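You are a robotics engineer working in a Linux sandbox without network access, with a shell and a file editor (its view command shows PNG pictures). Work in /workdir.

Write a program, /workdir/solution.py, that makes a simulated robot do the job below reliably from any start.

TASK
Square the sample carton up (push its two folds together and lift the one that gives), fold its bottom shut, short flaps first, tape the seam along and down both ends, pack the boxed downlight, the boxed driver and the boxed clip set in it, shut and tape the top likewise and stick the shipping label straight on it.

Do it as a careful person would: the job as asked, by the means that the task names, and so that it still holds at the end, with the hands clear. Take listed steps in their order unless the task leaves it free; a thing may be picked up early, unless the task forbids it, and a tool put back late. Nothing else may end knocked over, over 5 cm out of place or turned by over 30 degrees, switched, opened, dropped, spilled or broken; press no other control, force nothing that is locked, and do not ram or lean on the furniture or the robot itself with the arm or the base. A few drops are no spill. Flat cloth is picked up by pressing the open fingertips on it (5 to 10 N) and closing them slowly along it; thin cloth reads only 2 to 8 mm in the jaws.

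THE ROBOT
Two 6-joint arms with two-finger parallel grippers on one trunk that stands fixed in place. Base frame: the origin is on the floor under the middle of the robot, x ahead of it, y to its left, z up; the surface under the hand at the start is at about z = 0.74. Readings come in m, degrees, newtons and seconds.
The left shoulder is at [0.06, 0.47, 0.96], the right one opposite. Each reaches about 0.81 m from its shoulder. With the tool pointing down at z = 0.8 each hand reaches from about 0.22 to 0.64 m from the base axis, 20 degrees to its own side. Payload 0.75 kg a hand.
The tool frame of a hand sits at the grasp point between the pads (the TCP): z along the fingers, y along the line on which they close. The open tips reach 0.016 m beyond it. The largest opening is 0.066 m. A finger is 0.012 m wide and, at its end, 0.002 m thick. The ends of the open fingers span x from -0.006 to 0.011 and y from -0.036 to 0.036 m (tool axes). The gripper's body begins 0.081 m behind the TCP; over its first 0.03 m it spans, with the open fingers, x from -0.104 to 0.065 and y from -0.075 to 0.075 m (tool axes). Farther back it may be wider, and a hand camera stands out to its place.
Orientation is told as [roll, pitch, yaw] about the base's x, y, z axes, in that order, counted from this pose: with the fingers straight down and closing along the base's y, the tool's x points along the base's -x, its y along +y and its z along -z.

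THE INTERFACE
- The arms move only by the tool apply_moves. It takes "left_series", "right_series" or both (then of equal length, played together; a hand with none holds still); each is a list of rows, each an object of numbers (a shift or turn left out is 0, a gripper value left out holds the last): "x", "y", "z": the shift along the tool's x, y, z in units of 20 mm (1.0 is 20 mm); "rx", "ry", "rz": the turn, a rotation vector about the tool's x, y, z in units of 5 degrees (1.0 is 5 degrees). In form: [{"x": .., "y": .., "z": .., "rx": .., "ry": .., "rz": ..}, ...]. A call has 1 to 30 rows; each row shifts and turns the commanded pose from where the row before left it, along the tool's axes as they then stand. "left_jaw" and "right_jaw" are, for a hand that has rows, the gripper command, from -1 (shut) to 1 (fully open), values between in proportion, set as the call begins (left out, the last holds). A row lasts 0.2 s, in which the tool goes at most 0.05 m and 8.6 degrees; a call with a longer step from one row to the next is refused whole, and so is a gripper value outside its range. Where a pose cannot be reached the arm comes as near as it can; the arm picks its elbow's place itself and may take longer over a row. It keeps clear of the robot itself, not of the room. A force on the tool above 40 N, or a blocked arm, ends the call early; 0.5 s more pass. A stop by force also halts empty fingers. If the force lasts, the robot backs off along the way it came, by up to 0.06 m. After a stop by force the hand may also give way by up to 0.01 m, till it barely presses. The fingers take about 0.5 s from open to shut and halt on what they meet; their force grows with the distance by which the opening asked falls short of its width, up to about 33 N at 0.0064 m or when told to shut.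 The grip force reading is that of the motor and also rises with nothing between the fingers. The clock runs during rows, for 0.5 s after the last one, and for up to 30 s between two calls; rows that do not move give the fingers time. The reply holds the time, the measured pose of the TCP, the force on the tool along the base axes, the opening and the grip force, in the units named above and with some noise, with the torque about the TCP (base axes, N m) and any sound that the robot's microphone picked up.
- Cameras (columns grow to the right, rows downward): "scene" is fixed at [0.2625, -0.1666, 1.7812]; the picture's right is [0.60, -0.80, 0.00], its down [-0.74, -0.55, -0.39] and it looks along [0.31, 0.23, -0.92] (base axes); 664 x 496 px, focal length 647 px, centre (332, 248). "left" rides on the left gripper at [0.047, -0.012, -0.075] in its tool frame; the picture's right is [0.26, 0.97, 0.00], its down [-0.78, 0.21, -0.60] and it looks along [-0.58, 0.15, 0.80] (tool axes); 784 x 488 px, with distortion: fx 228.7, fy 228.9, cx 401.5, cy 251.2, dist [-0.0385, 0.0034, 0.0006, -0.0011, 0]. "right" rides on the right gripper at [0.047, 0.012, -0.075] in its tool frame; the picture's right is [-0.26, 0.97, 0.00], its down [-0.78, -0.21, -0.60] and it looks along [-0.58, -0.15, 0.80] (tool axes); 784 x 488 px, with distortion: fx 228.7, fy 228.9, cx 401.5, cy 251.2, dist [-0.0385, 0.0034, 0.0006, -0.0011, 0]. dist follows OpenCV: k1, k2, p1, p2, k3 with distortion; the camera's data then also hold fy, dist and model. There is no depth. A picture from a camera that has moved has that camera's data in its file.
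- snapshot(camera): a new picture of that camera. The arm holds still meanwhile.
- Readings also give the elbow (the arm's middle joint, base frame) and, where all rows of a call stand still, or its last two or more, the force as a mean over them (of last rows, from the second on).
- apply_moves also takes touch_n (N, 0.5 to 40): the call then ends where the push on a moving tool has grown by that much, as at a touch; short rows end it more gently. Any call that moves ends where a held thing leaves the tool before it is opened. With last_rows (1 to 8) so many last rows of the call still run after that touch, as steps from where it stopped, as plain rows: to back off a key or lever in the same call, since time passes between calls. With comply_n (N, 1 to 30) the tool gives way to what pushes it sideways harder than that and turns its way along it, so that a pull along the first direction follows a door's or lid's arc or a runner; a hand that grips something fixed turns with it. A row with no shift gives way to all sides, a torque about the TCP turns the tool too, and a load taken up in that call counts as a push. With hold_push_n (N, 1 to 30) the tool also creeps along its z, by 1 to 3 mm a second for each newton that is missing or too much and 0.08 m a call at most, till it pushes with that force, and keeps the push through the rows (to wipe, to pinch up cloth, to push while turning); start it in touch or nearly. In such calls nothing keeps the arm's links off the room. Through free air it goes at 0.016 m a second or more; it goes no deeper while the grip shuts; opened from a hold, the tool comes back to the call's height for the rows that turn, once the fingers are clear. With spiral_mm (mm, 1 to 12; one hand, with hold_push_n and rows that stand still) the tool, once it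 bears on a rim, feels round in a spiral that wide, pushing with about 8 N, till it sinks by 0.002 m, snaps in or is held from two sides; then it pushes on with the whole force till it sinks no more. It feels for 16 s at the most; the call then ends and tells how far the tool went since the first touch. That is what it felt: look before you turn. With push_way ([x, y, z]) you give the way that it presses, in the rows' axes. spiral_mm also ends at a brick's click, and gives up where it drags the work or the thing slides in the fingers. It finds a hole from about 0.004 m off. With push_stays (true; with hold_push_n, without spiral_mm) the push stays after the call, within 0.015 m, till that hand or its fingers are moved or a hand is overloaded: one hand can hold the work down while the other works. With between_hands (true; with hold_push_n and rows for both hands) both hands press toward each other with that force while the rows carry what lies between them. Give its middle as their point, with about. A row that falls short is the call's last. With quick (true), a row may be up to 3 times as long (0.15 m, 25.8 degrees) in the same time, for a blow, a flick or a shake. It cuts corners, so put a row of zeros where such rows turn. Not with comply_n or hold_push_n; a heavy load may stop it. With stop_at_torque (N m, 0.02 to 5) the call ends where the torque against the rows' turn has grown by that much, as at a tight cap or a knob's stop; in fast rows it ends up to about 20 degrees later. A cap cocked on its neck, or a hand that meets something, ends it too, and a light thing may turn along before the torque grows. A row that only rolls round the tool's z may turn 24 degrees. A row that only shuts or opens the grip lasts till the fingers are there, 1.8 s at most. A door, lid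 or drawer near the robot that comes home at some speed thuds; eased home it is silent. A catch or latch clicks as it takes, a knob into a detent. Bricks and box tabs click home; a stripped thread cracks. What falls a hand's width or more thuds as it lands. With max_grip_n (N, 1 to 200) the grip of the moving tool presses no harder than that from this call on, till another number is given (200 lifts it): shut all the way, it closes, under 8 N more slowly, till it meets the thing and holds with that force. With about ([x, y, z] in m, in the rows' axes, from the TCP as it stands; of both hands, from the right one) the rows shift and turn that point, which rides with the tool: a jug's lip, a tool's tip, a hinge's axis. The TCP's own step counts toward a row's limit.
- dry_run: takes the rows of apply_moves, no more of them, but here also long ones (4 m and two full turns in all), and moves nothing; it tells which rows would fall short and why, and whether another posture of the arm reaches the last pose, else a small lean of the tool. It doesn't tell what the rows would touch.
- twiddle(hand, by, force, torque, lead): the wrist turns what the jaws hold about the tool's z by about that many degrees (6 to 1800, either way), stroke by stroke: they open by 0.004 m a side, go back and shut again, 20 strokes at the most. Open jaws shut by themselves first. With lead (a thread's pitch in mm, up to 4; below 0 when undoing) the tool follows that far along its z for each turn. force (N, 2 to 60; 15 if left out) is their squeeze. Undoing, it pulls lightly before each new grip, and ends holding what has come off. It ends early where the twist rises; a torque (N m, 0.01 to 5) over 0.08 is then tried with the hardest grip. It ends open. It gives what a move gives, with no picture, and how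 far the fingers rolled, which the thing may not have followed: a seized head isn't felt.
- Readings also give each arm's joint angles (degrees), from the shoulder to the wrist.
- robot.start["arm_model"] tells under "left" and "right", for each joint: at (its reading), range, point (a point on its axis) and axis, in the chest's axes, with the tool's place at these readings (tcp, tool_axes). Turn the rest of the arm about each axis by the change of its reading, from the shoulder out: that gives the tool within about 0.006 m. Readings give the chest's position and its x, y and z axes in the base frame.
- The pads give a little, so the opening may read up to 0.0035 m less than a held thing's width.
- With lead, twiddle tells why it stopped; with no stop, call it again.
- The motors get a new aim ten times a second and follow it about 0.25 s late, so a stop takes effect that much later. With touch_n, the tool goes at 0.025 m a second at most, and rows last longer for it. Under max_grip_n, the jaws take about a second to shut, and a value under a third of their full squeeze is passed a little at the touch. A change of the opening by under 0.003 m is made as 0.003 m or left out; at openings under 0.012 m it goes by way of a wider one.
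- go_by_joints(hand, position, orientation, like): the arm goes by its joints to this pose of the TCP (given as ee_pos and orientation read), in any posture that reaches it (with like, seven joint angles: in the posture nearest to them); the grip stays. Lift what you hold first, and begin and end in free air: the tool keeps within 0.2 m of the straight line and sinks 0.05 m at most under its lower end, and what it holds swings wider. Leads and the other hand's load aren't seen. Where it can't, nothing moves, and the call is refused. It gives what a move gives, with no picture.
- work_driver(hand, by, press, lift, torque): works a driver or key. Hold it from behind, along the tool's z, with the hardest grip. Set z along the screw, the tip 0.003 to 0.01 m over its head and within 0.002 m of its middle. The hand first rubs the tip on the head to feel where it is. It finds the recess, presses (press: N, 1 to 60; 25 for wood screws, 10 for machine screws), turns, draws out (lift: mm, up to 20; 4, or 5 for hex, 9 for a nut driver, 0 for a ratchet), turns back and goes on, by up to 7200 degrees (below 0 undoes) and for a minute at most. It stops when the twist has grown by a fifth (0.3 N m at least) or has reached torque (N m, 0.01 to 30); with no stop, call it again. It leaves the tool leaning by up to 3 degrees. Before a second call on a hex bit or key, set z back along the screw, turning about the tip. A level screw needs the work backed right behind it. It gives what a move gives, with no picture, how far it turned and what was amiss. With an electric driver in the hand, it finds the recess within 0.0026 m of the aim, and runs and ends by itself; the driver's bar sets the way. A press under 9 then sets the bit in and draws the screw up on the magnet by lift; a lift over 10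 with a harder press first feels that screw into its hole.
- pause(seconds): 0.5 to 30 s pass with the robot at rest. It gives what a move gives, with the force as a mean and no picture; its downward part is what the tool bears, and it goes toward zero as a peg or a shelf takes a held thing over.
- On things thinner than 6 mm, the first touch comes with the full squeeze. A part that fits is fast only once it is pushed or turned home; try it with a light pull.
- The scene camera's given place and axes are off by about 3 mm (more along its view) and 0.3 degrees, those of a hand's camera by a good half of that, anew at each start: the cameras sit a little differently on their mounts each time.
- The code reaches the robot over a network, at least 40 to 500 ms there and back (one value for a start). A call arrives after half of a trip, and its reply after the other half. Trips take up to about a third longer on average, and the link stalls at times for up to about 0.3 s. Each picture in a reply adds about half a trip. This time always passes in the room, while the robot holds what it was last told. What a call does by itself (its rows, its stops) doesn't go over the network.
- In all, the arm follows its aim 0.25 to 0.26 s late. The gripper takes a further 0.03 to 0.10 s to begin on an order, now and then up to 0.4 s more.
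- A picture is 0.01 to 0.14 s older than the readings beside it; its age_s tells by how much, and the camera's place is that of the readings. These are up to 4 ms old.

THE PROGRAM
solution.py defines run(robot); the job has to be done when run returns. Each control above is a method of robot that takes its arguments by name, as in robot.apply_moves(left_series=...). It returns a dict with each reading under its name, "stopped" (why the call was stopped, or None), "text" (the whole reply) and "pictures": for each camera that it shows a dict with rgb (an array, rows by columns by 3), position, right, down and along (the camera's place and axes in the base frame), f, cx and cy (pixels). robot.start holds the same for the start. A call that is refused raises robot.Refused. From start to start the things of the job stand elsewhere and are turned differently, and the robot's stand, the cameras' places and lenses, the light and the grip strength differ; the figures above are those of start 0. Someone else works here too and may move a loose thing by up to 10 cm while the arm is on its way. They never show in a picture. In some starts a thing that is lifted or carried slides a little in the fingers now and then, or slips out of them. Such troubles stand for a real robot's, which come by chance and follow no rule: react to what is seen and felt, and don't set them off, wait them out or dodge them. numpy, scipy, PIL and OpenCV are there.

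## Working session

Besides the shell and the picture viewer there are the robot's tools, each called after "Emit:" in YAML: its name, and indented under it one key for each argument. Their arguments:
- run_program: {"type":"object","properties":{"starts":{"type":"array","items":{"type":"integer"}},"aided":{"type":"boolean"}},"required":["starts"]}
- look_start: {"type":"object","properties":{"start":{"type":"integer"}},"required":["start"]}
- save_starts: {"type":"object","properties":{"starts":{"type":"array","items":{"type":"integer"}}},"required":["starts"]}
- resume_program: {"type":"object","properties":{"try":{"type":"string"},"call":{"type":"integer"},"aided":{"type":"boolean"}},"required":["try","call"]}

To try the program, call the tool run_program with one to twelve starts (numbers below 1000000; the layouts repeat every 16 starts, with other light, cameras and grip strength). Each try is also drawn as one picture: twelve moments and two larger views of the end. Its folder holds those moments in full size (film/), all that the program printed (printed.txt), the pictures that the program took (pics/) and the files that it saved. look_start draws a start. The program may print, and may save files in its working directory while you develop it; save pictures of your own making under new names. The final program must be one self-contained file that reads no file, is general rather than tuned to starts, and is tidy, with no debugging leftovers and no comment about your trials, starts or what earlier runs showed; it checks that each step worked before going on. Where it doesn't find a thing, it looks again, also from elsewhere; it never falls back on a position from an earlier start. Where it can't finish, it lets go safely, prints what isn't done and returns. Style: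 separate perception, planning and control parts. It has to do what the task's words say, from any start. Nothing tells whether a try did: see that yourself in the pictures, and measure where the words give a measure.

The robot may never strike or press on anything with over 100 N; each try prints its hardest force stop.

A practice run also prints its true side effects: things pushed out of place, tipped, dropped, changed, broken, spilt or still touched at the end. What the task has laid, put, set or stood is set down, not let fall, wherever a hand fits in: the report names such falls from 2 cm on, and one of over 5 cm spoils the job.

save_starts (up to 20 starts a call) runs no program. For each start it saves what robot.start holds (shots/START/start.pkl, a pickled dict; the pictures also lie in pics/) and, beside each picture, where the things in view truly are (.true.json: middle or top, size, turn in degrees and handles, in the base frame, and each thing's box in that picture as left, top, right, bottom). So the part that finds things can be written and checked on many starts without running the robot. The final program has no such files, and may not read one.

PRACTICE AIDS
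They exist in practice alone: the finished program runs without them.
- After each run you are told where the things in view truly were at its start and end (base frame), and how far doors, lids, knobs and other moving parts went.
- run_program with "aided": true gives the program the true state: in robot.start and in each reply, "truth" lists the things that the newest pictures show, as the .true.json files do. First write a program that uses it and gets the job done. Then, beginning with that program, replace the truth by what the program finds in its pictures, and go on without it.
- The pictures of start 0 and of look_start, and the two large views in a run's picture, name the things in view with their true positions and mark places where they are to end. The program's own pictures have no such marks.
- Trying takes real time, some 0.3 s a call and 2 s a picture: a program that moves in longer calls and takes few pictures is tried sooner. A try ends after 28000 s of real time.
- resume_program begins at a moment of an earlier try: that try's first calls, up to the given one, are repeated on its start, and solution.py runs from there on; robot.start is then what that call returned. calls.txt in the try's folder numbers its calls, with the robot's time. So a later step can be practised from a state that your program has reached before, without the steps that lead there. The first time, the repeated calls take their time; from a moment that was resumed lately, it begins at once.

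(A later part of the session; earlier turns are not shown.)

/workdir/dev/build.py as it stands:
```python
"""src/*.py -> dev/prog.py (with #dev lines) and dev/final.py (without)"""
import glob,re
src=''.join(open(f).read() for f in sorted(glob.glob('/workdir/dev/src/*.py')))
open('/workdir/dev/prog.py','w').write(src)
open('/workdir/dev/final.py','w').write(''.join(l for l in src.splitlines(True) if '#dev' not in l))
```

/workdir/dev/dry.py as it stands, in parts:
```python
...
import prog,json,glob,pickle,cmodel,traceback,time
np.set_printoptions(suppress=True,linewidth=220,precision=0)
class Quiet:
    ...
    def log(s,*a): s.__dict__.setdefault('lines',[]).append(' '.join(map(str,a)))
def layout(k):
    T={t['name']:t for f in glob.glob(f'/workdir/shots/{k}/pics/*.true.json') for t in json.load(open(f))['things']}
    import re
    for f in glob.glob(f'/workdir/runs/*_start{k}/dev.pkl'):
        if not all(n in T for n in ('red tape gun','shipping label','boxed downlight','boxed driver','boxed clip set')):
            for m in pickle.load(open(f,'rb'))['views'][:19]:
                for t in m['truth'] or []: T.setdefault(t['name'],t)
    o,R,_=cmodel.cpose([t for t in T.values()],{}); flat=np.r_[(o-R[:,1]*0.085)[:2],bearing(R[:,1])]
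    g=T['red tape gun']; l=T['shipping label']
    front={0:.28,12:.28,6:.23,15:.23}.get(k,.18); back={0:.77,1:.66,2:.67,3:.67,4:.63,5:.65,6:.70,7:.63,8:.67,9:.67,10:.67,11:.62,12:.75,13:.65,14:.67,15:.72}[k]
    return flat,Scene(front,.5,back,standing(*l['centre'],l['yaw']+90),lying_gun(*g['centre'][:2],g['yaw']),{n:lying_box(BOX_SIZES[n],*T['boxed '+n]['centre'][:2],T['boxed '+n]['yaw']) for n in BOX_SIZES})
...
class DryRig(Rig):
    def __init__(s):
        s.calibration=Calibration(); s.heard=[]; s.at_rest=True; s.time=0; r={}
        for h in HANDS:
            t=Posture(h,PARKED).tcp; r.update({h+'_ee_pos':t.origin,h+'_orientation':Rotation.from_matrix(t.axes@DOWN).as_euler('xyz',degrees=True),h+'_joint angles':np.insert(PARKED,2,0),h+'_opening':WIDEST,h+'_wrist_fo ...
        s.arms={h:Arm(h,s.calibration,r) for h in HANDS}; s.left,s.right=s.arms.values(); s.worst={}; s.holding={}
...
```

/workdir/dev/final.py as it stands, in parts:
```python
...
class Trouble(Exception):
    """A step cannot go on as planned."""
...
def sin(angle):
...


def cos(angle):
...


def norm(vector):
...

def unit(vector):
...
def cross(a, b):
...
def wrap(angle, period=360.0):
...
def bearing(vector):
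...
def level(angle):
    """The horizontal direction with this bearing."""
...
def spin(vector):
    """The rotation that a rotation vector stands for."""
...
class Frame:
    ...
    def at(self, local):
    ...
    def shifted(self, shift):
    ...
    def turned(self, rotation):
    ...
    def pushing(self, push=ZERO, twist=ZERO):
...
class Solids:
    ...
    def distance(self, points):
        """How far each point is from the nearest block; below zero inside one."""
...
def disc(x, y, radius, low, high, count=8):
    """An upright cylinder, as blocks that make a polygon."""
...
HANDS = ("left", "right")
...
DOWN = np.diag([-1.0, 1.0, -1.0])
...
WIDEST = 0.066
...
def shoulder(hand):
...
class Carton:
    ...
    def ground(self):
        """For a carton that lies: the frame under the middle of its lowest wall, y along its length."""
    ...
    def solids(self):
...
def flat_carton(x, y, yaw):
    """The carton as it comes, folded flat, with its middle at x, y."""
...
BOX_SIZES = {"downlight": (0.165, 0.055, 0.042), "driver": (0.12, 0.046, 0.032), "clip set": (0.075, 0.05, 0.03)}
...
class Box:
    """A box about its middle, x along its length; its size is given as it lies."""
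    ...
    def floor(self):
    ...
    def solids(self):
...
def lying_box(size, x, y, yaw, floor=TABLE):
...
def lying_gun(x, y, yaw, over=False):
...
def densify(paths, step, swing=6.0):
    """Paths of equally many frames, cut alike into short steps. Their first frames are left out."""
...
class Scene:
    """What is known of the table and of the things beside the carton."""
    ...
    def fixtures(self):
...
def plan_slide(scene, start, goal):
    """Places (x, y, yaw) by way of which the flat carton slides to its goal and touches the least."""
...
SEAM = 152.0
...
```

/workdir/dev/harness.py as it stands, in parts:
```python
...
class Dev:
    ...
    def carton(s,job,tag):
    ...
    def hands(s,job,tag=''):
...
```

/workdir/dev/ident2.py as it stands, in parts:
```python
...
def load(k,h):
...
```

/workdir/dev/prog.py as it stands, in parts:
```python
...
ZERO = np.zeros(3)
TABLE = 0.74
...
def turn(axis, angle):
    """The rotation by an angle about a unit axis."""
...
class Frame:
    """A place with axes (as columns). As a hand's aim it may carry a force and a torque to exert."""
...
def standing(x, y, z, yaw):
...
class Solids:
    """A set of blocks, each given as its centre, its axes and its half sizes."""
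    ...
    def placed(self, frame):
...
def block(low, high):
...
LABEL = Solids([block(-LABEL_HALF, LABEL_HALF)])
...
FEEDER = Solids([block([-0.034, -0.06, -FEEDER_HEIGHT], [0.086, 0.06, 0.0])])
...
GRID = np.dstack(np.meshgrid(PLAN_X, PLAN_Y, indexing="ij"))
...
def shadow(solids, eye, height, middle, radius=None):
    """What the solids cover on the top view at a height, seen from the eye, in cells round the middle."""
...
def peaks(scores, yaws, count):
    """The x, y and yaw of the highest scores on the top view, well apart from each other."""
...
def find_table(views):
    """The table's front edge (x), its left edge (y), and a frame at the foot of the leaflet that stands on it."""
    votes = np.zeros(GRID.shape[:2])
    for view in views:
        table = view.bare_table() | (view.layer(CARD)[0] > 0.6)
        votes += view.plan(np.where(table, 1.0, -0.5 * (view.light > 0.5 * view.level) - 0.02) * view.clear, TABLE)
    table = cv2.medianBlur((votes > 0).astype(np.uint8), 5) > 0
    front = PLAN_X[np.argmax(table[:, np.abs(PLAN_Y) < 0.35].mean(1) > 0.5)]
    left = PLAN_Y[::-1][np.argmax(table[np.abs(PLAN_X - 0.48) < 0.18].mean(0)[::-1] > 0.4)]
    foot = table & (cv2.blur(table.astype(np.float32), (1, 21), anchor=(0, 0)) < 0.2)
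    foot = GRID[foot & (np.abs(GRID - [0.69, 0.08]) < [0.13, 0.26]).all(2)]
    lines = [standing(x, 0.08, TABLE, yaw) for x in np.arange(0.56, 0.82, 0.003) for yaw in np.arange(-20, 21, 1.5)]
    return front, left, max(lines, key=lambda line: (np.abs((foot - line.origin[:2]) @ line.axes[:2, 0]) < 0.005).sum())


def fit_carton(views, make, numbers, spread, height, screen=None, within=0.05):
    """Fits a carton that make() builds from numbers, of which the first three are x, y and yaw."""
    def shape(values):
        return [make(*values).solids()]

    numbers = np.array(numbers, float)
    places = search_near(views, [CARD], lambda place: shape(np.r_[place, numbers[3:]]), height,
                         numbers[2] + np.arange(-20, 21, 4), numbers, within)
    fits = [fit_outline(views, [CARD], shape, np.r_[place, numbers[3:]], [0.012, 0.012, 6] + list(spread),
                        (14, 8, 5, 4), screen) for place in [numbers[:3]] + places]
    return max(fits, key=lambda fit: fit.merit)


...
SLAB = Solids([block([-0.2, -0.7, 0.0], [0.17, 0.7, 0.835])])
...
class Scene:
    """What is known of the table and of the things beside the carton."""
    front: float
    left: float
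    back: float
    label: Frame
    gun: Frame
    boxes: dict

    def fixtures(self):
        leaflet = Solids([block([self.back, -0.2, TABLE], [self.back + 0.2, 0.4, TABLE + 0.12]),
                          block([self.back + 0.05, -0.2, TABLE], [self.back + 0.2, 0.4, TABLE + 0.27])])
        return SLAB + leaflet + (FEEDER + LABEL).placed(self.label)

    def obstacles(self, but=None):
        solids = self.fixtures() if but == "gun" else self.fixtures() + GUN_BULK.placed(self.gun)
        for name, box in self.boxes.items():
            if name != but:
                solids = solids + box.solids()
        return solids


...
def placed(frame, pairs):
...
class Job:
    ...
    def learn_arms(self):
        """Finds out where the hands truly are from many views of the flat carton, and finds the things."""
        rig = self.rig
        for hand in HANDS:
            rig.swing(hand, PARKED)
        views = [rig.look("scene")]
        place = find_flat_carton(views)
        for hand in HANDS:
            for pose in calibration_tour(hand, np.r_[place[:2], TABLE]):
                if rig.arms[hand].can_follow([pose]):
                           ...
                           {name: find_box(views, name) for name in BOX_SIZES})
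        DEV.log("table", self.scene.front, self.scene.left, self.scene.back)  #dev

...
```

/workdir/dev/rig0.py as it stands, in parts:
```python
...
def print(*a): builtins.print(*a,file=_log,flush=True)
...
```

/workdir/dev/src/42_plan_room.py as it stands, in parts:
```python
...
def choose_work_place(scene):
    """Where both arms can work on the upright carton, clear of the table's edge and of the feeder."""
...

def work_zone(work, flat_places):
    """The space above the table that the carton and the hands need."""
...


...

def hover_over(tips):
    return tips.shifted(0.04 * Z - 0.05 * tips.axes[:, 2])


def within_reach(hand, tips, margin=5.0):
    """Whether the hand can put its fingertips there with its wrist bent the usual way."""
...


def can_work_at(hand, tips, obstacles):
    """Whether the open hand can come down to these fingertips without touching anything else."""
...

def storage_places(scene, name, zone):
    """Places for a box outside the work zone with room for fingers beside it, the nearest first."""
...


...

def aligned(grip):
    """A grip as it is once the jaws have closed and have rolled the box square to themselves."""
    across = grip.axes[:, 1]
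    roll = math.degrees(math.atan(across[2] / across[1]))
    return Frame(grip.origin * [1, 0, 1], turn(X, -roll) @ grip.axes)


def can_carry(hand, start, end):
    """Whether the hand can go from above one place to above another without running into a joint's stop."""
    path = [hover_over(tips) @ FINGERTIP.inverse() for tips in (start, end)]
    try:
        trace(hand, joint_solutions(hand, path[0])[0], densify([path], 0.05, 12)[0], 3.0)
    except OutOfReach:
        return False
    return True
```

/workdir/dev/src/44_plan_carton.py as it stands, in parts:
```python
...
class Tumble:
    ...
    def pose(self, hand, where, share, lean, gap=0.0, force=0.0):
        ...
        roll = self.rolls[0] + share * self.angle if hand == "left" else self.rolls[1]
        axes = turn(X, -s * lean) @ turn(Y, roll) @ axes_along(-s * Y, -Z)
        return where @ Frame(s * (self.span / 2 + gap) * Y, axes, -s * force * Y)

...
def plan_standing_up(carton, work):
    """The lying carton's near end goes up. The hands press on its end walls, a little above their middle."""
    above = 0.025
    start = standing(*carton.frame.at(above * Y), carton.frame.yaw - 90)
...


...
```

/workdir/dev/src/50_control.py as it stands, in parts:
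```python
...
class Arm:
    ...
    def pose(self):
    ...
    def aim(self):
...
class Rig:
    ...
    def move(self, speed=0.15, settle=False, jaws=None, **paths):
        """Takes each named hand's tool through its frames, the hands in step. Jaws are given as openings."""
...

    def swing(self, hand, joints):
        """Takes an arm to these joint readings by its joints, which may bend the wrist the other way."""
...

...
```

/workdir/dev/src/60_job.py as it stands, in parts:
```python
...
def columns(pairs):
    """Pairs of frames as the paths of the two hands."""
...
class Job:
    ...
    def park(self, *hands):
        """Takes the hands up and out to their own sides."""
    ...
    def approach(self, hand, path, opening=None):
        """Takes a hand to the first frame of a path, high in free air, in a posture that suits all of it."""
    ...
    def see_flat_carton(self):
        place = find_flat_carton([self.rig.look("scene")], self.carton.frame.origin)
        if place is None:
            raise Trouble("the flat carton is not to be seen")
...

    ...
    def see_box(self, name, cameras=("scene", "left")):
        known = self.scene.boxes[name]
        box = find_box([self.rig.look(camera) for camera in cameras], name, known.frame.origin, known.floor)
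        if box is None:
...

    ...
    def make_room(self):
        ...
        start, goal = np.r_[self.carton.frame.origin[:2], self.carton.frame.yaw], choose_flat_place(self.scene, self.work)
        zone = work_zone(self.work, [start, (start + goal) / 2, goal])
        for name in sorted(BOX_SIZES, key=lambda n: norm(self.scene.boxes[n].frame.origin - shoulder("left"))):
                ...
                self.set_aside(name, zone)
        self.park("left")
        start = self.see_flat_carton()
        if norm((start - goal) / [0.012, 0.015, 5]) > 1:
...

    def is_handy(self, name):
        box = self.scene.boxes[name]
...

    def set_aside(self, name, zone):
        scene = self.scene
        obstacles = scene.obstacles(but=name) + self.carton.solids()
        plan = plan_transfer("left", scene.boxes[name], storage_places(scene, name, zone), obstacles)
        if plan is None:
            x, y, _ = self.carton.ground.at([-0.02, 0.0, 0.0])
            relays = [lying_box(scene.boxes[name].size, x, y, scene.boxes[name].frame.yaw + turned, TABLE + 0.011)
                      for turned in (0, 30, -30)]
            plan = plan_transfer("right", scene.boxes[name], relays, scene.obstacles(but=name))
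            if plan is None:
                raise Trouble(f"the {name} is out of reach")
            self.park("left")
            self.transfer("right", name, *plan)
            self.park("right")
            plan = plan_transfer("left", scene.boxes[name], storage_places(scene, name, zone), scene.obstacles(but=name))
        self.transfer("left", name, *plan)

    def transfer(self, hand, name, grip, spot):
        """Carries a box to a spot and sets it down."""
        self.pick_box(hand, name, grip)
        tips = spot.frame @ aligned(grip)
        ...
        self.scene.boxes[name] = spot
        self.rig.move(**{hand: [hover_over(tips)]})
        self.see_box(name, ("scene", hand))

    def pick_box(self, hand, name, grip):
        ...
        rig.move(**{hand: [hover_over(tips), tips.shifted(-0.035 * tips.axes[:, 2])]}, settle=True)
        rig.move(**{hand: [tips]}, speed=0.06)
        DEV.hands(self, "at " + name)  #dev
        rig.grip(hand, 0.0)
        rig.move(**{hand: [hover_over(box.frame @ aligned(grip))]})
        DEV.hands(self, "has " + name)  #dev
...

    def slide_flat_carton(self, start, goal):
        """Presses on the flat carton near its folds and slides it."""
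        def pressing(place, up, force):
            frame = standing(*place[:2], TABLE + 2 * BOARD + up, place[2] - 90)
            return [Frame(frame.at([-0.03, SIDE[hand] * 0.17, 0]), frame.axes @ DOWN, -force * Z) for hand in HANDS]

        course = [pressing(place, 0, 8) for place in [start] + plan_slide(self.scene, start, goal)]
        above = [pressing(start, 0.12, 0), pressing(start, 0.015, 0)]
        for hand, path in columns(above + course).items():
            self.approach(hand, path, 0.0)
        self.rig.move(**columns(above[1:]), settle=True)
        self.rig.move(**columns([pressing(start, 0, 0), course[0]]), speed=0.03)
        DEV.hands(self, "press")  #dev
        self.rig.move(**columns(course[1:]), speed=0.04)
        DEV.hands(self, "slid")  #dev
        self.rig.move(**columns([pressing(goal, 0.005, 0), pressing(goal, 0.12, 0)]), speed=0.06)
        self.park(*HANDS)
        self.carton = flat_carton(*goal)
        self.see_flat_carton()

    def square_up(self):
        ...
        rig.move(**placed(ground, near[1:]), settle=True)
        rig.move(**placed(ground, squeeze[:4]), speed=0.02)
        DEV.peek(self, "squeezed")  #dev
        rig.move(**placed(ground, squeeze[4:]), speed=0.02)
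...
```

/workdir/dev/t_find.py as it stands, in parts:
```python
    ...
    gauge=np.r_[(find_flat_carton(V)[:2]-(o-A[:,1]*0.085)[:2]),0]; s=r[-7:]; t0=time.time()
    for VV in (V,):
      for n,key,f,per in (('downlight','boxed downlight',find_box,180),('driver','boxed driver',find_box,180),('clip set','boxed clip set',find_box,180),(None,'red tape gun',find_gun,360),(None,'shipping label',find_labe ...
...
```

View /workdir/pics/m.png

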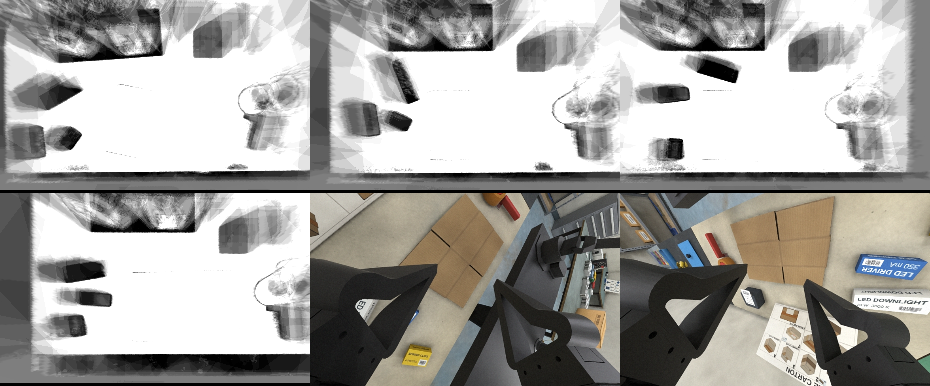

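```bash
cd /workdir; python3 - <<'E'
p='/workdir/dev/src/30_perception.py'; s=open(p).read()
a=s.index("    foot = table & (cv2.blur"); b=s.index("def fit_carton")
s=s[:a]+"""    yaws, scores = np.arange(-20, 21, 1.5), []
    for yaw in yaws:
        before, behind = (shadow(Solids([block([x, -LEAFLET_HALF, 0], [x + 0.012, LEAFLET_HALF, 0])]).placed(
            standing(0, 0, TABLE, yaw)), 100 * Z, TABLE, ZERO, 56).astype(np.float32) for x in (-0.014, 0.002))
        scores.append(cv2.filter2D(table.astype(np.float32), -1, before / before.sum() - behind / behind.sum()))
    x, y, yaw = peaks(np.array(scores) * (GRID[..., 0] > 0.5), yaws, 1)[0]
    return front, left, standing(x, y, TABLE, yaw)


"""+s[b:]
open(p,'w').write(s)
p='/workdir/dev/src/20_shapes.py'; s=open(p).read()
s+='''
# The leaflet about the middle of its foot; it leans back along x.
LEAFLET_HALF = 0.21
LEAFLET = Solids([block([0.0, -LEAFLET_HALF, 0.0], [0.05, LEAFLET_HALF, 0.32])]).placed(Frame(axes=turn(Y, 33)))
'''
open(p,'w').write(s)
p='/workdir/dev/src/42_plan_room.py'; s=open(p).read()
s=s.replace("    back: float\n","    leaflet: Frame\n")
a=s.index("        leaflet = Solids(["); b=s.index("    def obstacles")
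s=s[:a]+"        return SLAB + LEAFLET.placed(self.leaflet) + (FEEDER + LABEL).placed(self.label)\n\n"+s[b:]
open(p,'w').write(s)
p='/workdir/dev/src/60_job.py'; s=open(p).read()
s=s.replace("self.scene.left, self.scene.back)","self.scene.left, self.scene.leaflet.origin * 1000)")
open(p,'w').write(s)
p='/workdir/dev/t_find.py'; s=open(p).read()
s=s.replace("    for VV in (V,):","    for VV in (V,)[:len(os.environ.get('ALL','1'))]:"); open(p,'w').write(s)
E
python3 dev/build.py; (ALL= ./py dev/t_find.py 057 > /tmp/a & ALL= ./py dev/t_find.py 056 > /tmp/b; wait; cat /tmp/a /tmp/b)
./py - <<'E'
import glob,pickle,json,sys
from prog import *
import cmodel
out={}
for k in range(16):
    T={t['name']:t for f in glob.glob(f'/workdir/shots/{k}/pics/*.true.json') for t in json.load(open(f))['things']}
    for f in glob.glob(f'/workdir/runs/05[567]_start{k}/dev.pkl'):
        for m in pickle.load(open(f,'rb'))['views'][:19]:
            for t in m['truth'] or []: T.setdefault(t['name'],t)
    out[k]=T; print(k,[n for n in ('red tape gun','shipping label','boxed downlight','boxed driver','boxed clip set','leaflet') if n not in T],T.get('red tape gun',{}).get('centre'),T.get('red tape gun',{}).get('yaw'),T['shipping label']['centre'],T['shipping label']['yaw'])
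json.dump(out,open('/workdir/dev/layouts.json','w'))
E
```

```text
start11 192 560 (array([ 86.8,  -6.1, 133. ]), 0.0)
start13 188 504 (array([ 89. , -19.3, 133. ]), 0.0)
_start3 188 504 (array([ 92.1,  -7.2, 133. ]), -0.5)
_start6 236 452 (array([ 94. ,   2.8, 133. ]), -0.5)
_start7 184 400 (array([ 92.6, -14. , 133. ]), -1.0)
_start9 188 496 (array([ 92.1,   2.4, 133. ]), 1.0)
_start1 192 544 (array([ 88.1,   2.5, 133. ]), 0.0)
start10 188 496 (array([ 95.9,   8.8, 133. ]), -0.5)
start11 192 556 (array([ 86.2, -14. , 133. ]), 0.0)
start12 288 504 (array([ 90.1,   2.4, 133. ]), 0.0)
start15 244 552 (array([ 84. ,  -0.5, 133. ]), 0.0)
_start2 192 500 (array([ 87.9,  -5.5, 133. ]), 1.0)
_start5 192 576 (array([ 92. ,  -1.2, 133. ]), -0.5)
_start8 188 504 (array([ 96. ,   4.8, 133. ]), -0.5)
0 [] [0.499, -0.357, 0.769] 5.0 [0.71, -0.204, 0.815] -90.0
1 [] [0.451, -0.434, 0.769] -6.0 [0.686, -0.228, 0.815] -74.0
2 [] [0.399, -0.457, 0.769] 5.0 [0.61, -0.304, 0.815] -90.0
3 [] [0.399, -0.457, 0.769] 5.0 [0.61, -0.304, 0.815] -90.0
4 [] [0.456, -0.438, 0.769] 6.0 [0.584, -0.246, 0.815] -89.0
5 [] [0.399, -0.307, 0.769] 5.0 [0.61, -0.154, 0.815] -90.0
6 [] [0.449, -0.507, 0.769] 5.0 [0.66, -0.354, 0.815] -90.0
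7 [] [0.374, -0.59, 0.769] 13.0 [0.67, -0.392, 0.815] -99.0
8 [] [0.489, -0.484, 0.769] -8.0 [0.628, -0.265, 0.815] -97.0
9 [] [0.399, -0.457, 0.769] 5.0 [0.61, -0.304, 0.815] -90.0
10 [] [0.516, -0.476, 0.769] 30.0 [0.635, -0.247, 0.815] -100.0
11 [] [0.428, -0.428, 0.769] -16.0 [0.66, -0.255, 0.815] -91.0
12 [] [0.54, -0.461, 0.769] -9.0 [0.713, -0.28, 0.815] -70.0
13 [] [0.482, -0.422, 0.769] 10.0 [0.723, -0.276, 0.815] -102.0
14 [] [0.371, -0.417, 0.769] 6.0 [0.68, -0.275, 0.815] -115.0
15 [] [0.443, -0.366, 0.769] 8.0 [0.705, -0.274, 0.815] -112.0
```

```bash
cd /workdir; python3 - <<'E'
p='/workdir/dev/dry.py'; s=open(p).read()
a=s.index("def layout(k):"); b=s.index("SHUT=")
s=s[:a]+'''def layout(k):
    T=json.load(open('/workdir/dev/layouts.json'))[str(k)]; c=T['sample carton']; yaw=c['yaw']+180
    flat=np.r_[np.array(c['centre'][:2])-level(yaw)[:2]*0.085,yaw]
    g=T['red tape gun']; l=T['shipping label']; f=T['leaflet']; front={0:.28,12:.28,6:.23,15:.23}.get(k,.18)+0.008
    return flat,Scene(front,{7:.4,6:.45}.get(k,.5),standing(*f['centre'][:2],TABLE,f['yaw']+90)@Frame([-0.092,0,0]),standing(*l['centre'],l['yaw']+90),lying_gun(*g['centre'][:2],g['yaw']),{n:lying_box(BOX_SIZES[n],*T['boxed '+n]['centre'][:2],T['boxed '+n]['yaw']) for n in BOX_SIZES})
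'''+s[b:]
s=s.replace("h+'_wrist_force':ZERO}","h+'_wrist_force':ZERO,h+'_ft_torque':ZERO}")
open(p,'w').write(s)

p='/workdir/dev/src/50_control.py'; s=open(p).read()
s=s.replace('''    def swing(self, hand, joints):''','''    def press(self, **aims):
        """Brings tools up against surfaces with their aims' forces; gives how much farther off each one lay."""
        farther = dict.fromkeys(aims, 0.0)
        for _ in range(2):
            self.move(**{hand: [aim.shifted(farther[hand] * unit(aim.push))] * 2 for hand, aim in aims.items()},
                      speed=0.02)
            farther = {hand: (self.arms[hand].pose.origin - aim.origin) @ unit(aim.push) for hand, aim in aims.items()}
        return farther

    def swing(self, hand, joints):''')
open(p,'w').write(s)

p='/workdir/dev/src/60_job.py'; s=open(p).read()
a=s.index("        def pressing(place, up, force):"); b=s.index("        self.park(*HANDS)\n        self.carton = flat_carton(*goal)")
s=s[:a]+'''        def pressing(place, up, force):
            frame = standing(*place[:2], TABLE + 0.012 + up, place[2] - 90)
            return [Frame(frame.at([0.0, y, 0.0]), frame.axes @ DOWN, -force * Z) for y in (0.15, -0.12)]

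        course = [pressing(place, 0, 8) for place in [start] + plan_slide(self.scene, start, goal)]
        above = [pressing(start, 0.12, 0), pressing(start, 0.01, 0)]
        for hand, path in columns(above + course).items():
            self.approach(hand, path, 0.0)
        self.rig.move(**columns(above[1:]), settle=True)
        lower = self.rig.press(**dict(zip(HANDS, course[0])))
        DEV.hands(self, "press %s" % lower)  #dev
        self.rig.move(**{hand: [tips.shifted(-lower[hand] * Z) for tips in path]
                         for hand, path in columns(course[1:]).items()}, speed=0.04)
        DEV.hands(self, "slid")  #dev
        self.rig.move(**columns([pressing(goal, 0.005, 0), pressing(goal, 0.12, 0)]), speed=0.06)
'''+s[b:]
s=s.replace('''        rig.move(**placed(ground, squeeze[:4]), speed=0.02)
''','''        rig.move(**placed(ground, squeeze[:1]), speed=0.04, settle=True)
        rig.move(**placed(ground, squeeze[1:4]), speed=0.02)
''')
s=s.replace('''        rig.move(**{hand: [tips]}, speed=0.06)
''','''        rig.move(**{hand: [tips]}, speed=0.06, settle=True)
''')
s=s.replace("self.carton.frame.origin)\n        if place is None","np.r_[self.carton.frame.origin[:2], self.carton.frame.yaw])\n        if place is None")
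s=s.replace("name, known.frame.origin, known.floor)","name,\n                       np.r_[known.frame.origin[:2], known.frame.yaw], known.floor)")
open(p,'w').write(s)
p='/workdir/dev/src/44_plan_carton.py'; s=open(p).read()
s=s.replace("above = 0.025","above = 0.04")
open(p,'w').write(s)
E
python3 dev/build.py; cat > solution.py <<'E'
import sys; sys.path.insert(0,'/workdir/dev')
import harness
def run(robot): harness.run(robot)
E
./py dev/dry.py all 2>&1 | cut -c1-250
```

```text
0 work [418. -40.] l:dow l:cli 190s/3s 
    stand_up: r gun 6 (tumble:1637)
1 work [385. -40.] l:cli l:dri 44s/1s 
    FAIL make_room: no posture of the left arm suits the path from [1. 0. 1.] ['make_room:1528', 'slide_flat_carton:1587', 'approach:65'] []
    make_room: l fixt 7 (pick_box:1573)
2 work [385. -40.] l:cli l:dow r:dri l:dri 224s/4s 
    make_room: l fixt 4 (pick_box:1573)
    stand_up: r gun -4 (tumble:1637)
3 work [385. -40.] l:dri 177s/2s 
    square_up: l driver 5 (square_up:1611)
    stand_up: r gun -4 (tumble:1637)
4 work [385. -40.] l:dow l:dri 22s/0s 
    FAIL make_room: the left arm's joints cannot follow at [1. 0. 1.]: [ 37.  71.  20.   4.  71. -53.] ['make_room:1524', 'set_aside:1550', 'transfer:63'] []
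5 work [385. -20.] l:dow 8s/0s 
    FAIL make_room: the left arm is too short to reach [1. 0. 1.] ['make_room:1524', 'set_aside:1550', 'transfer:63'] []
6 work [385. -40.] l:cli l:dri 31s/1s 
    FAIL make_room: the downlight is out of reach ['make_room:1524', 'set_aside:1545'] []
7 work [385. -40.] l:dri l:cli l:dow 47s/1s 
    FAIL make_room: no posture of the left arm suits the path from [ 0. -0.  1.] ['make_room:1528', 'slide_flat_carton:1587', 'approach:65'] []
8 work [385. -40.] l:dri 175s/3s 
9 work [385. -40.] l:cli l:dow 192s/3s 
    stand_up: r gun -4 (tumble:1637)
10 work [385. -40.] l:dri 19s/1s 
    FAIL make_room: no posture of the left arm suits the path from [0. 0. 1.] ['make_room:1528', 'slide_flat_carton:1587', 'approach:65'] []
11 work [385. -40.] l:cli 172s/3s 
    stand_up: r gun -4 (tumble:1637)
12 work [418. -40.] l:dri 16s/0s 
    FAIL make_room: the downlight is out of reach ['make_room:1524', 'set_aside:1545'] []
13 work [385. -40.] l:cli l:dow 199s/3s 
    stand_up: r gun 4 (tumble:1637)
14 work [385. -40.] l:dow 14s/0s 
    FAIL make_room: the driver is out of reach ['make_room:1524', 'set_aside:1545'] []
15 work [385. -40.] l:cli l:dri 188s/3s 
    stand_up: r gun 3 (tumble:1637)
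```

```bash
cd /workdir
python3 - <<'E'
p='/workdir/dev/src/42_plan_room.py'; s=open(p).read()
a=s.index("def work_zone"); b=s.index("def hover_over")
s=s[:a]+'''def choose_packing_place(scene):
    """Where the left hand reaches all of the open carton's floor."""
    return np.array([max(0.36, scene.front + 0.09), 0.03])


def work_zone(scene, flat_places):
    """The space low over the table that the carton and the left hand need."""
    work, packing = choose_work_place(scene), choose_packing_place(scene)
    blocks = disc(*work, 0.19, TABLE, TABLE + 0.1)
    blocks += [(np.r_[place[:2], TABLE], turn(Z, place[2]), [0.215, 0.145, 0.1]) for place in flat_places]
    for (x, y), wide, far in ((packing, 0.15, 0.13), (packing, 0.04, 0.26), (flat_places[-1][:2], 0.05, 0.35)):
        blocks.append(block([x - wide, y, TABLE], [x + wide, y + far, TABLE + 0.1]))
    return Solids(blocks)


def box_grip(size, back, pitch=0.0, roll=0.0, along=0.0):
    """A frame for the fingertips in a box's own frame. The hand leans toward +x by the pitch."""
    axes = turn(X, roll) @ turn(Y, pitch) @ turn(Z, 180 * back) @ DOWN
    height = max(size[2] - 0.024, 0.005 + WIDEST / 2 * abs(sin(roll)) + 0.007 * abs(sin(pitch)))
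    centred = -math.tan(math.radians(roll)) * (height - size[2] * 0.65)
    return Frame([along - 0.008 * sin(pitch), centred, height - size[2] / 2], axes)


def grip_choices(size):
    """Grips on a box, the plainest first."""
    choices = itertools.product((False, True), (0, 15, -15, 30, -30, 42, -42), (0, 10, -10, 20, -20),
                                (0, 0.15, -0.15, 0.3, -0.3))
    choices = sorted(choices, key=lambda c: abs(c[1]) + 3 * abs(c[2]) + 150 * abs(c[3]))
    return [box_grip(size, back, pitch, roll, along * size[0]) for back, pitch, roll, along in choices]


'''+s[b:]
s=s.replace('''    return tips.shifted(0.04 * Z - 0.05 * tips.axes[:, 2])''','''    return tips.shifted(0.035 * Z - 0.05 * tips.axes[:, 2])''')
a=s.index("def storage_places"); b=s.index("def aligned")
s=s[:a]+'''def is_handy(box, obstacles):
    """Whether the left hand can take the box from straight above."""
    return any(can_work_at("left", box.frame @ box_grip(box.size, back), obstacles) for back in (False, True))


def storage_places(scene, name, zone):
    """Handy places for a box outside the work zone with room for fingers beside it, the nearest first."""
    box, obstacles = scene.boxes[name], scene.obstacles(but=name)
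    spots = itertools.product(np.arange(0.24, 0.62, 0.02), np.arange(0.22, 0.47, 0.02), (0, 150, 120, 90, 30))
    for x, y, yaw in sorted(spots, key=lambda s: norm(box.frame.origin[:2] - s[:2]) + 0.0005 * abs(wrap(s[2], 180))):
        spot = lying_box(box.size, x, y, box.frame.yaw + wrap(yaw - box.frame.yaw, 180))
        skin = spot.solids().skin(0.03)
        if (skin[:, 0].min() > scene.front + 0.015 and skin[:, 1].max() < scene.left - 0.012
                and zone.distance(skin).min() > 0.008 and obstacles.distance(skin).min() > 0.03
                and is_handy(spot, obstacles)):
            yield spot


def plan_transfer(hand, box, spots, obstacles):
    """A grip with which the hand can take the box, and the first of the spots where it can then set it."""
    grips = (grip for grip in grip_choices(box.size) if can_work_at(hand, box.frame @ grip, obstacles))
    grips = list(itertools.islice(grips, 6))
    for spot in itertools.islice(spots, 40) if grips else ():
        for grip in grips:
            end = spot.frame @ aligned(grip)
            if can_work_at(hand, end, obstacles) and can_carry(hand, box.frame @ grip, end):
                return grip, spot
    return None


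'''+s[b:]
open(p,'w').write(s)

p='/workdir/dev/src/60_job.py'; s=open(p).read()
a=s.index("        zone = work_zone("); b=s.index('        self.park("left")\n        start = self.see_flat')
s=s[:a]+'''        zone = work_zone(self.scene, [start, (start + goal) / 2, goal])
        astray = [name for name, box in self.scene.boxes.items()
                  if zone.distance(box.solids().skin()).min() < 0 or not is_handy(box, self.scene.obstacles(but=name))]
        while astray:
            moved = next((name for name in astray if self.set_aside(name, zone)), None)
            if moved:
                astray.remove(moved)
            elif not any(self.hand_over(name) for name in astray):
                raise Trouble(f"the {astray[0]} cannot be set aside")
'''+s[b:]
a=s.index("    def is_handy"); b=s.index("    def transfer")
s=s[:a]+'''    def set_aside(self, name, zone):
        """Sets a box outside the zone with the left hand, if that can be done."""
        obstacles = self.scene.obstacles(but=name) + self.carton.solids() * (self.scene.boxes[name].floor < TABLE + 0.005)
        plan = plan_transfer("left", self.scene.boxes[name], storage_places(self.scene, name, zone), obstacles)
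        if plan:
            self.transfer("left", name, *plan)
        return plan is not None

    def hand_over(self, name):
        """Has the right hand lay a box on the flat carton for the left one, if that can be done."""
        box, (x, y, _) = self.scene.boxes[name], self.carton.ground.at([-0.02, 0.0, 0.0])
        spots = [lying_box(box.size, x, y, box.frame.yaw + turned, TABLE + 0.011) for turned in (0, 30, -30, 60, -60)]
        plan = plan_transfer("right", box, spots, self.scene.obstacles(but=name)) if box.floor < TABLE + 0.005 else None
        if plan:
            self.park("left")
            self.transfer("right", name, *plan)
            self.park("right")
        return plan is not None

'''+s[b:]
s=s.replace(" + self.carton.solids() * (self.scene.boxes[name].floor < TABLE + 0.005)","")
s=s.replace("[hover_over(box.frame @ aligned(grip))]","[hover_over(tips)]")
s=s.replace('''            return [Frame(frame.at([0.0, y, 0.0]), frame.axes @ DOWN, -force * Z) for y in (0.15, -0.12)]
''','''            return [frame @ Frame(spot, turn(X, lean) @ DOWN, -force * Z)
                    for spot, lean in (([-0.045, 0.175, 0], -6), ([0.0, -0.11, 0], 0))]
''').replace("above = [pressing(start, 0.12, 0)","above = [pressing(start, 0.08, 0)").replace("pressing(goal, 0.12, 0)","pressing(goal, 0.08, 0)")
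open(p,'w').write(s)
E
python3 dev/build.py; sed -i 's/precision=0/precision=2/' dev/dry.py; ./py dev/dry.py all 2>&1 | cut -c1-250
```

```text
0 work [418. -40.] l:dow l:dri l:cli 208s/3s 
    stand_up: r gun 6 (tumble:1653)
1 work [385. -40.] l:dri l:cli 188s/3s 
    make_room: l fixt 10 (pick_box:1585)
    stand_up: r gun 4 (tumble:1653)
2 work [385. -40.] l:dow l:cli r:dri l:dri 225s/4s 
    make_room: l fixt 8 (pick_box:1585)
    stand_up: r gun -4 (tumble:1653)
3 work [385. -40.] l:dri 173s/3s 
    stand_up: r gun -4 (tumble:1653)
4 work [385. -40.] l:dri 177s/3s 
    stand_up: r gun 4 (tumble:1653)
5 work [385. -20.] l:dow 178s/3s 
    stand_up: r gun -7 (tumble:1653)
6 work [385. -40.] l:dri l:cli 193s/3s 
7 work [385. -40.] l:dow l:dri l:cli 207s/3s 
8 work [385. -40.] l:dri 176s/3s 
9 work [385. -40.] l:dow l:cli 190s/3s 
    stand_up: r gun -4 (tumble:1653)
10 work [385. -40.] l:dow l:dri 188s/3s 
11 work [385. -40.] l:cli 172s/3s 
    stand_up: r gun -4 (tumble:1653)
12 work [418. -40.] l:dri 16s/0s 
    FAIL make_room: the downlight cannot be set aside ['make_room:1542'] []
13 work [385. -40.] l:dri l:cli 195s/3s 
    stand_up: r gun 4 (tumble:1653)
14 work [385. -40.] l:dow 15s/0s 
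    FAIL make_room: the driver cannot be set aside ['make_room:1542'] []
15 work [385. -40.] l:dri l:cli 188s/3s 
    stand_up: r gun 3 (tumble:1653)
```

```bash
cd /workdir; sed -i 's/axes = turn(X, -s \* lean)/axes = turn(X, s * lean)/' dev/src/44_plan_carton.py; python3 dev/build.py; ./py - <<'E'
from dry import *
for k,name in ((12,'downlight'),(14,'driver'),(2,'driver'),(4,'driver')):
    flat,sc=layout(k); box=sc.boxes[name]; print(k,box.frame.origin,round(box.frame.yaw),'leaflet',sc.leaflet.origin,round(sc.leaflet.yaw),[ (n,b.frame.origin[:2],round(b.frame.yaw)) for n,b in sc.boxes.items() if n!=name])
    ob=sc.fixtures()
    for hand in HANDS:
        ok=[]
        for c in itertools.product((0,1),(0,15,-15,30,-30,42,-42,52,-52),(0,10,-10,20,-20,30,-30),(0,.15,-.15,.3,-.3),(0,12,-12)):
            g=box_grip(box.size,c[0],c[1],c[2],c[3]*box.size[0]).turned(turn(Z,c[4])); t=box.frame@g
            if can_work_at(hand,t,ob): ok.append(c)
        ok.sort(key=lambda c:abs(c[1])+3*abs(c[2])+150*abs(c[3])+3*abs(c[4])); print('  ',hand,len(ok),ok[:5])
E
```

```text
12 [0.65 0.14 0.76] 67 leaflet [0.75 0.08 0.74] 1 [('driver', array([0.41, 0.12]), 97), ('clip set', array([0.55, 0.33]), 90)]
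   left 74 [(0, 0, -30, 0, 0), (1, 0, -30, 0, 0), (0, 15, -30, 0, 0), (1, 15, -30, 0, 0), (0, 0, -30, 0.15, 0)]
   right 0 []
14 [0.61 0.04 0.76] -107 leaflet [0.67 0.06 0.74] 0 [('downlight', array([0.54, 0.16]), -4), ('clip set', array([0.58, 0.31]), -115)]
   left 52 [(0, -15, 30, 0, 0), (1, -15, 30, 0, 0), (0, -30, 30, 0, 0), (1, -30, 30, 0, 0), (0, -15, 30, -0.15, 0)]
   right 6 [(0, 42, 30, 0.3, 0), (1, 42, 30, 0.3, 0), (1, 52, 30, 0.3, 0), (0, 42, 30, 0.3, 12), (1, 42, 30, 0.3, 12)]
2 [ 0.58 -0.02  0.76] 45 leaflet [0.67 0.06 0.74] 0 [('downlight', array([0.46, 0.28]), -105), ('clip set', array([0.22, 0.21]), -92)]
   left 0 []
   right 251 [(0, -42, 0, 0, 0), (1, -42, 0, 0, 0), (0, -30, 0, -0.15, 0), (0, -42, 0, 0.15, 0), (0, -42, 0, -0.15, 0)]
4 [0.59 0.05 0.76] 93 leaflet [0.64 0.05 0.74] -1 [('downlight', array([0.49, 0.25]), -69), ('clip set', array([0.28, 0.23]), 177)]
   left 225 [(0, 42, -10, 0, 0), (1, 42, -10, 0, 0), (0, 15, -20, 0, 0), (1, 15, -20, 0, 0), (0, 42, 0, 0, 12)]
   right 3 [(0, -42, -30, -0.3, -12), (1, -42, -30, -0.3, -12), (0, -52, -30, -0.3, -12)]
```

```bash
cd /workdir; python3 - <<'E'
p='/workdir/dev/src/42_plan_room.py'; s=open(p).read()
a=s.index("def box_grip"); b=s.index("def hover_over")
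s=s[:a]+'''def box_grip(size, back, pitch=0.0, roll=0.0, skew=0.0, along=0.0):
    """A frame for the fingertips in a box's own frame. The hand leans toward +x by the pitch."""
    axes = turn(Z, skew) @ turn(X, roll) @ turn(Y, pitch) @ turn(Z, 180 * back) @ DOWN
    height = max(size[2] - 0.024, 0.005 + WIDEST / 2 * abs(sin(roll)) + 0.007 * abs(sin(pitch)))
    centred = -math.tan(math.radians(roll)) * (height - size[2] * 0.65)
    return Frame([along * size[0] - 0.008 * sin(pitch), centred, height - size[2] / 2], axes)


def grip_choices(size):
    """Grips on a box that leave the open fingers some room, the plainest first."""
    choices = itertools.product((False, True), (0, 15, -15, 30, -30, 42, -42), (0, 10, -10, 20, -20),
                                (0, 12, -12, 24, -24), (0, 0.15, -0.15, 0.3, -0.3))
    for back, pitch, roll, skew, along in sorted(choices, key=lambda c: np.abs(c[1:]) @ [1, 3, 2, 150]):
        span = (size[1] * cos(roll) + 0.014 * abs(sin(skew))) / cos(skew) + (size[2] - 0.01) * abs(sin(roll))
        if span < WIDEST - 0.004:
            yield box_grip(size, back, pitch, roll, skew, along)


'''+s[b:]
s=s.replace("def within_reach(hand, tips, margin=5.0):","def within_reach(hand, tips, margin=3.0):")
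a=s.index("def aligned"); b=s.index("def can_carry")
s=s[:a]+'''def aligned(grip):
    """A grip as it is once the jaws have closed and have turned the box square to themselves."""
    across = grip.axes[:, 1] * math.copysign(1, grip.axes[1, 1])
    return Frame(grip.origin * [1, 0, 1], spin(np.degrees(cross(across, Y))) @ grip.axes)


def plan_drawing_in(box, obstacles):
    """For a box too far off to grip: one finger of the open left hand on its top, and where to draw it."""
    toward = unit((shoulder("left") - box.frame.origin) * [1, 1, 0])
    for lean, back in itertools.product((10, 15, 20, 25), (0, 180)):
        axes = turn(Z, bearing(toward) - 90) @ turn(X, -lean) @ turn(Z, back) @ DOWN
        finger = box.frame.at(Z * box.size[2] / 2)
        tips = Frame(finger + WIDEST / 2 * (toward * cos(lean) - Z * sin(lean)), axes, -7 * Z)
        if can_work_at("left", tips, obstacles):
            return tips, 0.07 * toward
    return None


'''+s[b:]
s=s.replace("densify([path], 0.05, 12)[0], 3.0)","densify([path], 0.05, 12)[0], 2.5)")
open(p,'w').write(s)
p='/workdir/dev/src/60_job.py'; s=open(p).read()
s=s.replace("            elif not any(self.hand_over(name) for name in astray):","            elif not any(self.hand_over(name) or self.draw_in(name) for name in astray):")
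s=s.replace('''    def transfer(self''','''    def draw_in(self, name):
        """Draws a far box nearer with a fingertip on its top, if that can be done."""
        box = self.scene.boxes[name]
        plan = plan_drawing_in(box, self.scene.obstacles(but=name))
        if plan:
            tips, pull = plan
            self.approach("left", [hover_over(tips).pushing(), tips], WIDEST)
            self.rig.move(left=[tips.shifted(0.008 * Z).pushing()], settle=True)
            tips = tips.shifted(-Z * self.rig.press(left=tips)["left"])
            DEV.hands(self, "on " + name)  #dev
            self.rig.move(left=[tips.shifted(pull)], speed=0.03)
            DEV.hands(self, "drawn")  #dev
            self.rig.move(left=[hover_over(tips.shifted(pull)).pushing()])
            self.scene.boxes[name] = Box(box.frame.shifted(pull), box.size)
            if norm(self.see_box(name).frame.origin - box.frame.origin) < 0.01:
                raise Trouble(f"the {name} does not come nearer")
        return plan is not None

    def transfer(self''')
open(p,'w').write(s)
E
python3 dev/build.py; ./py dev/dry.py all 2>&1 | cut -c1-250
```

```text
0 work [418. -40.] l:dow l:dri l:cli 208s/4s 
1 work [385. -40.] l:dri l:cli 187s/3s 
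    make_room: l fixt 10 (pick_box:1616)
2 work [385. -40.] l:dow l:cli r:dri l:dri 230s/5s 
    make_room: l fixt 8 (pick_box:1616), r joint 3 (pick_box:1616)
3 work [385. -40.] l:dri 177s/3s 
    make_room: l joint 4 (transfer:1602)
4 work [385. -40.] l:dri 174s/3s 
    make_room: l joint 4 (pick_box:1616)
5 work [385. -20.] l:dow 177s/3s 
6 work [385. -40.] l:dri l:cli 192s/3s 
7 work [385. -40.] l:dow l:dri l:cli 206s/3s 
8 work [385. -40.] l:dri 175s/3s 
9 work [385. -40.] l:dow l:cli 190s/3s 
10 work [385. -40.] l:dow l:dri 187s/3s 
11 work [385. -40.] l:cli 171s/2s 
12 work [418. -40.] l:dri l:dow 200s/3s 
13 work [385. -40.] l:dri l:cli 195s/3s 
14 work [385. -40.] l:dow l:dri 196s/3s 
15 work [385. -40.] l:dri l:cli 187s/3s 
```

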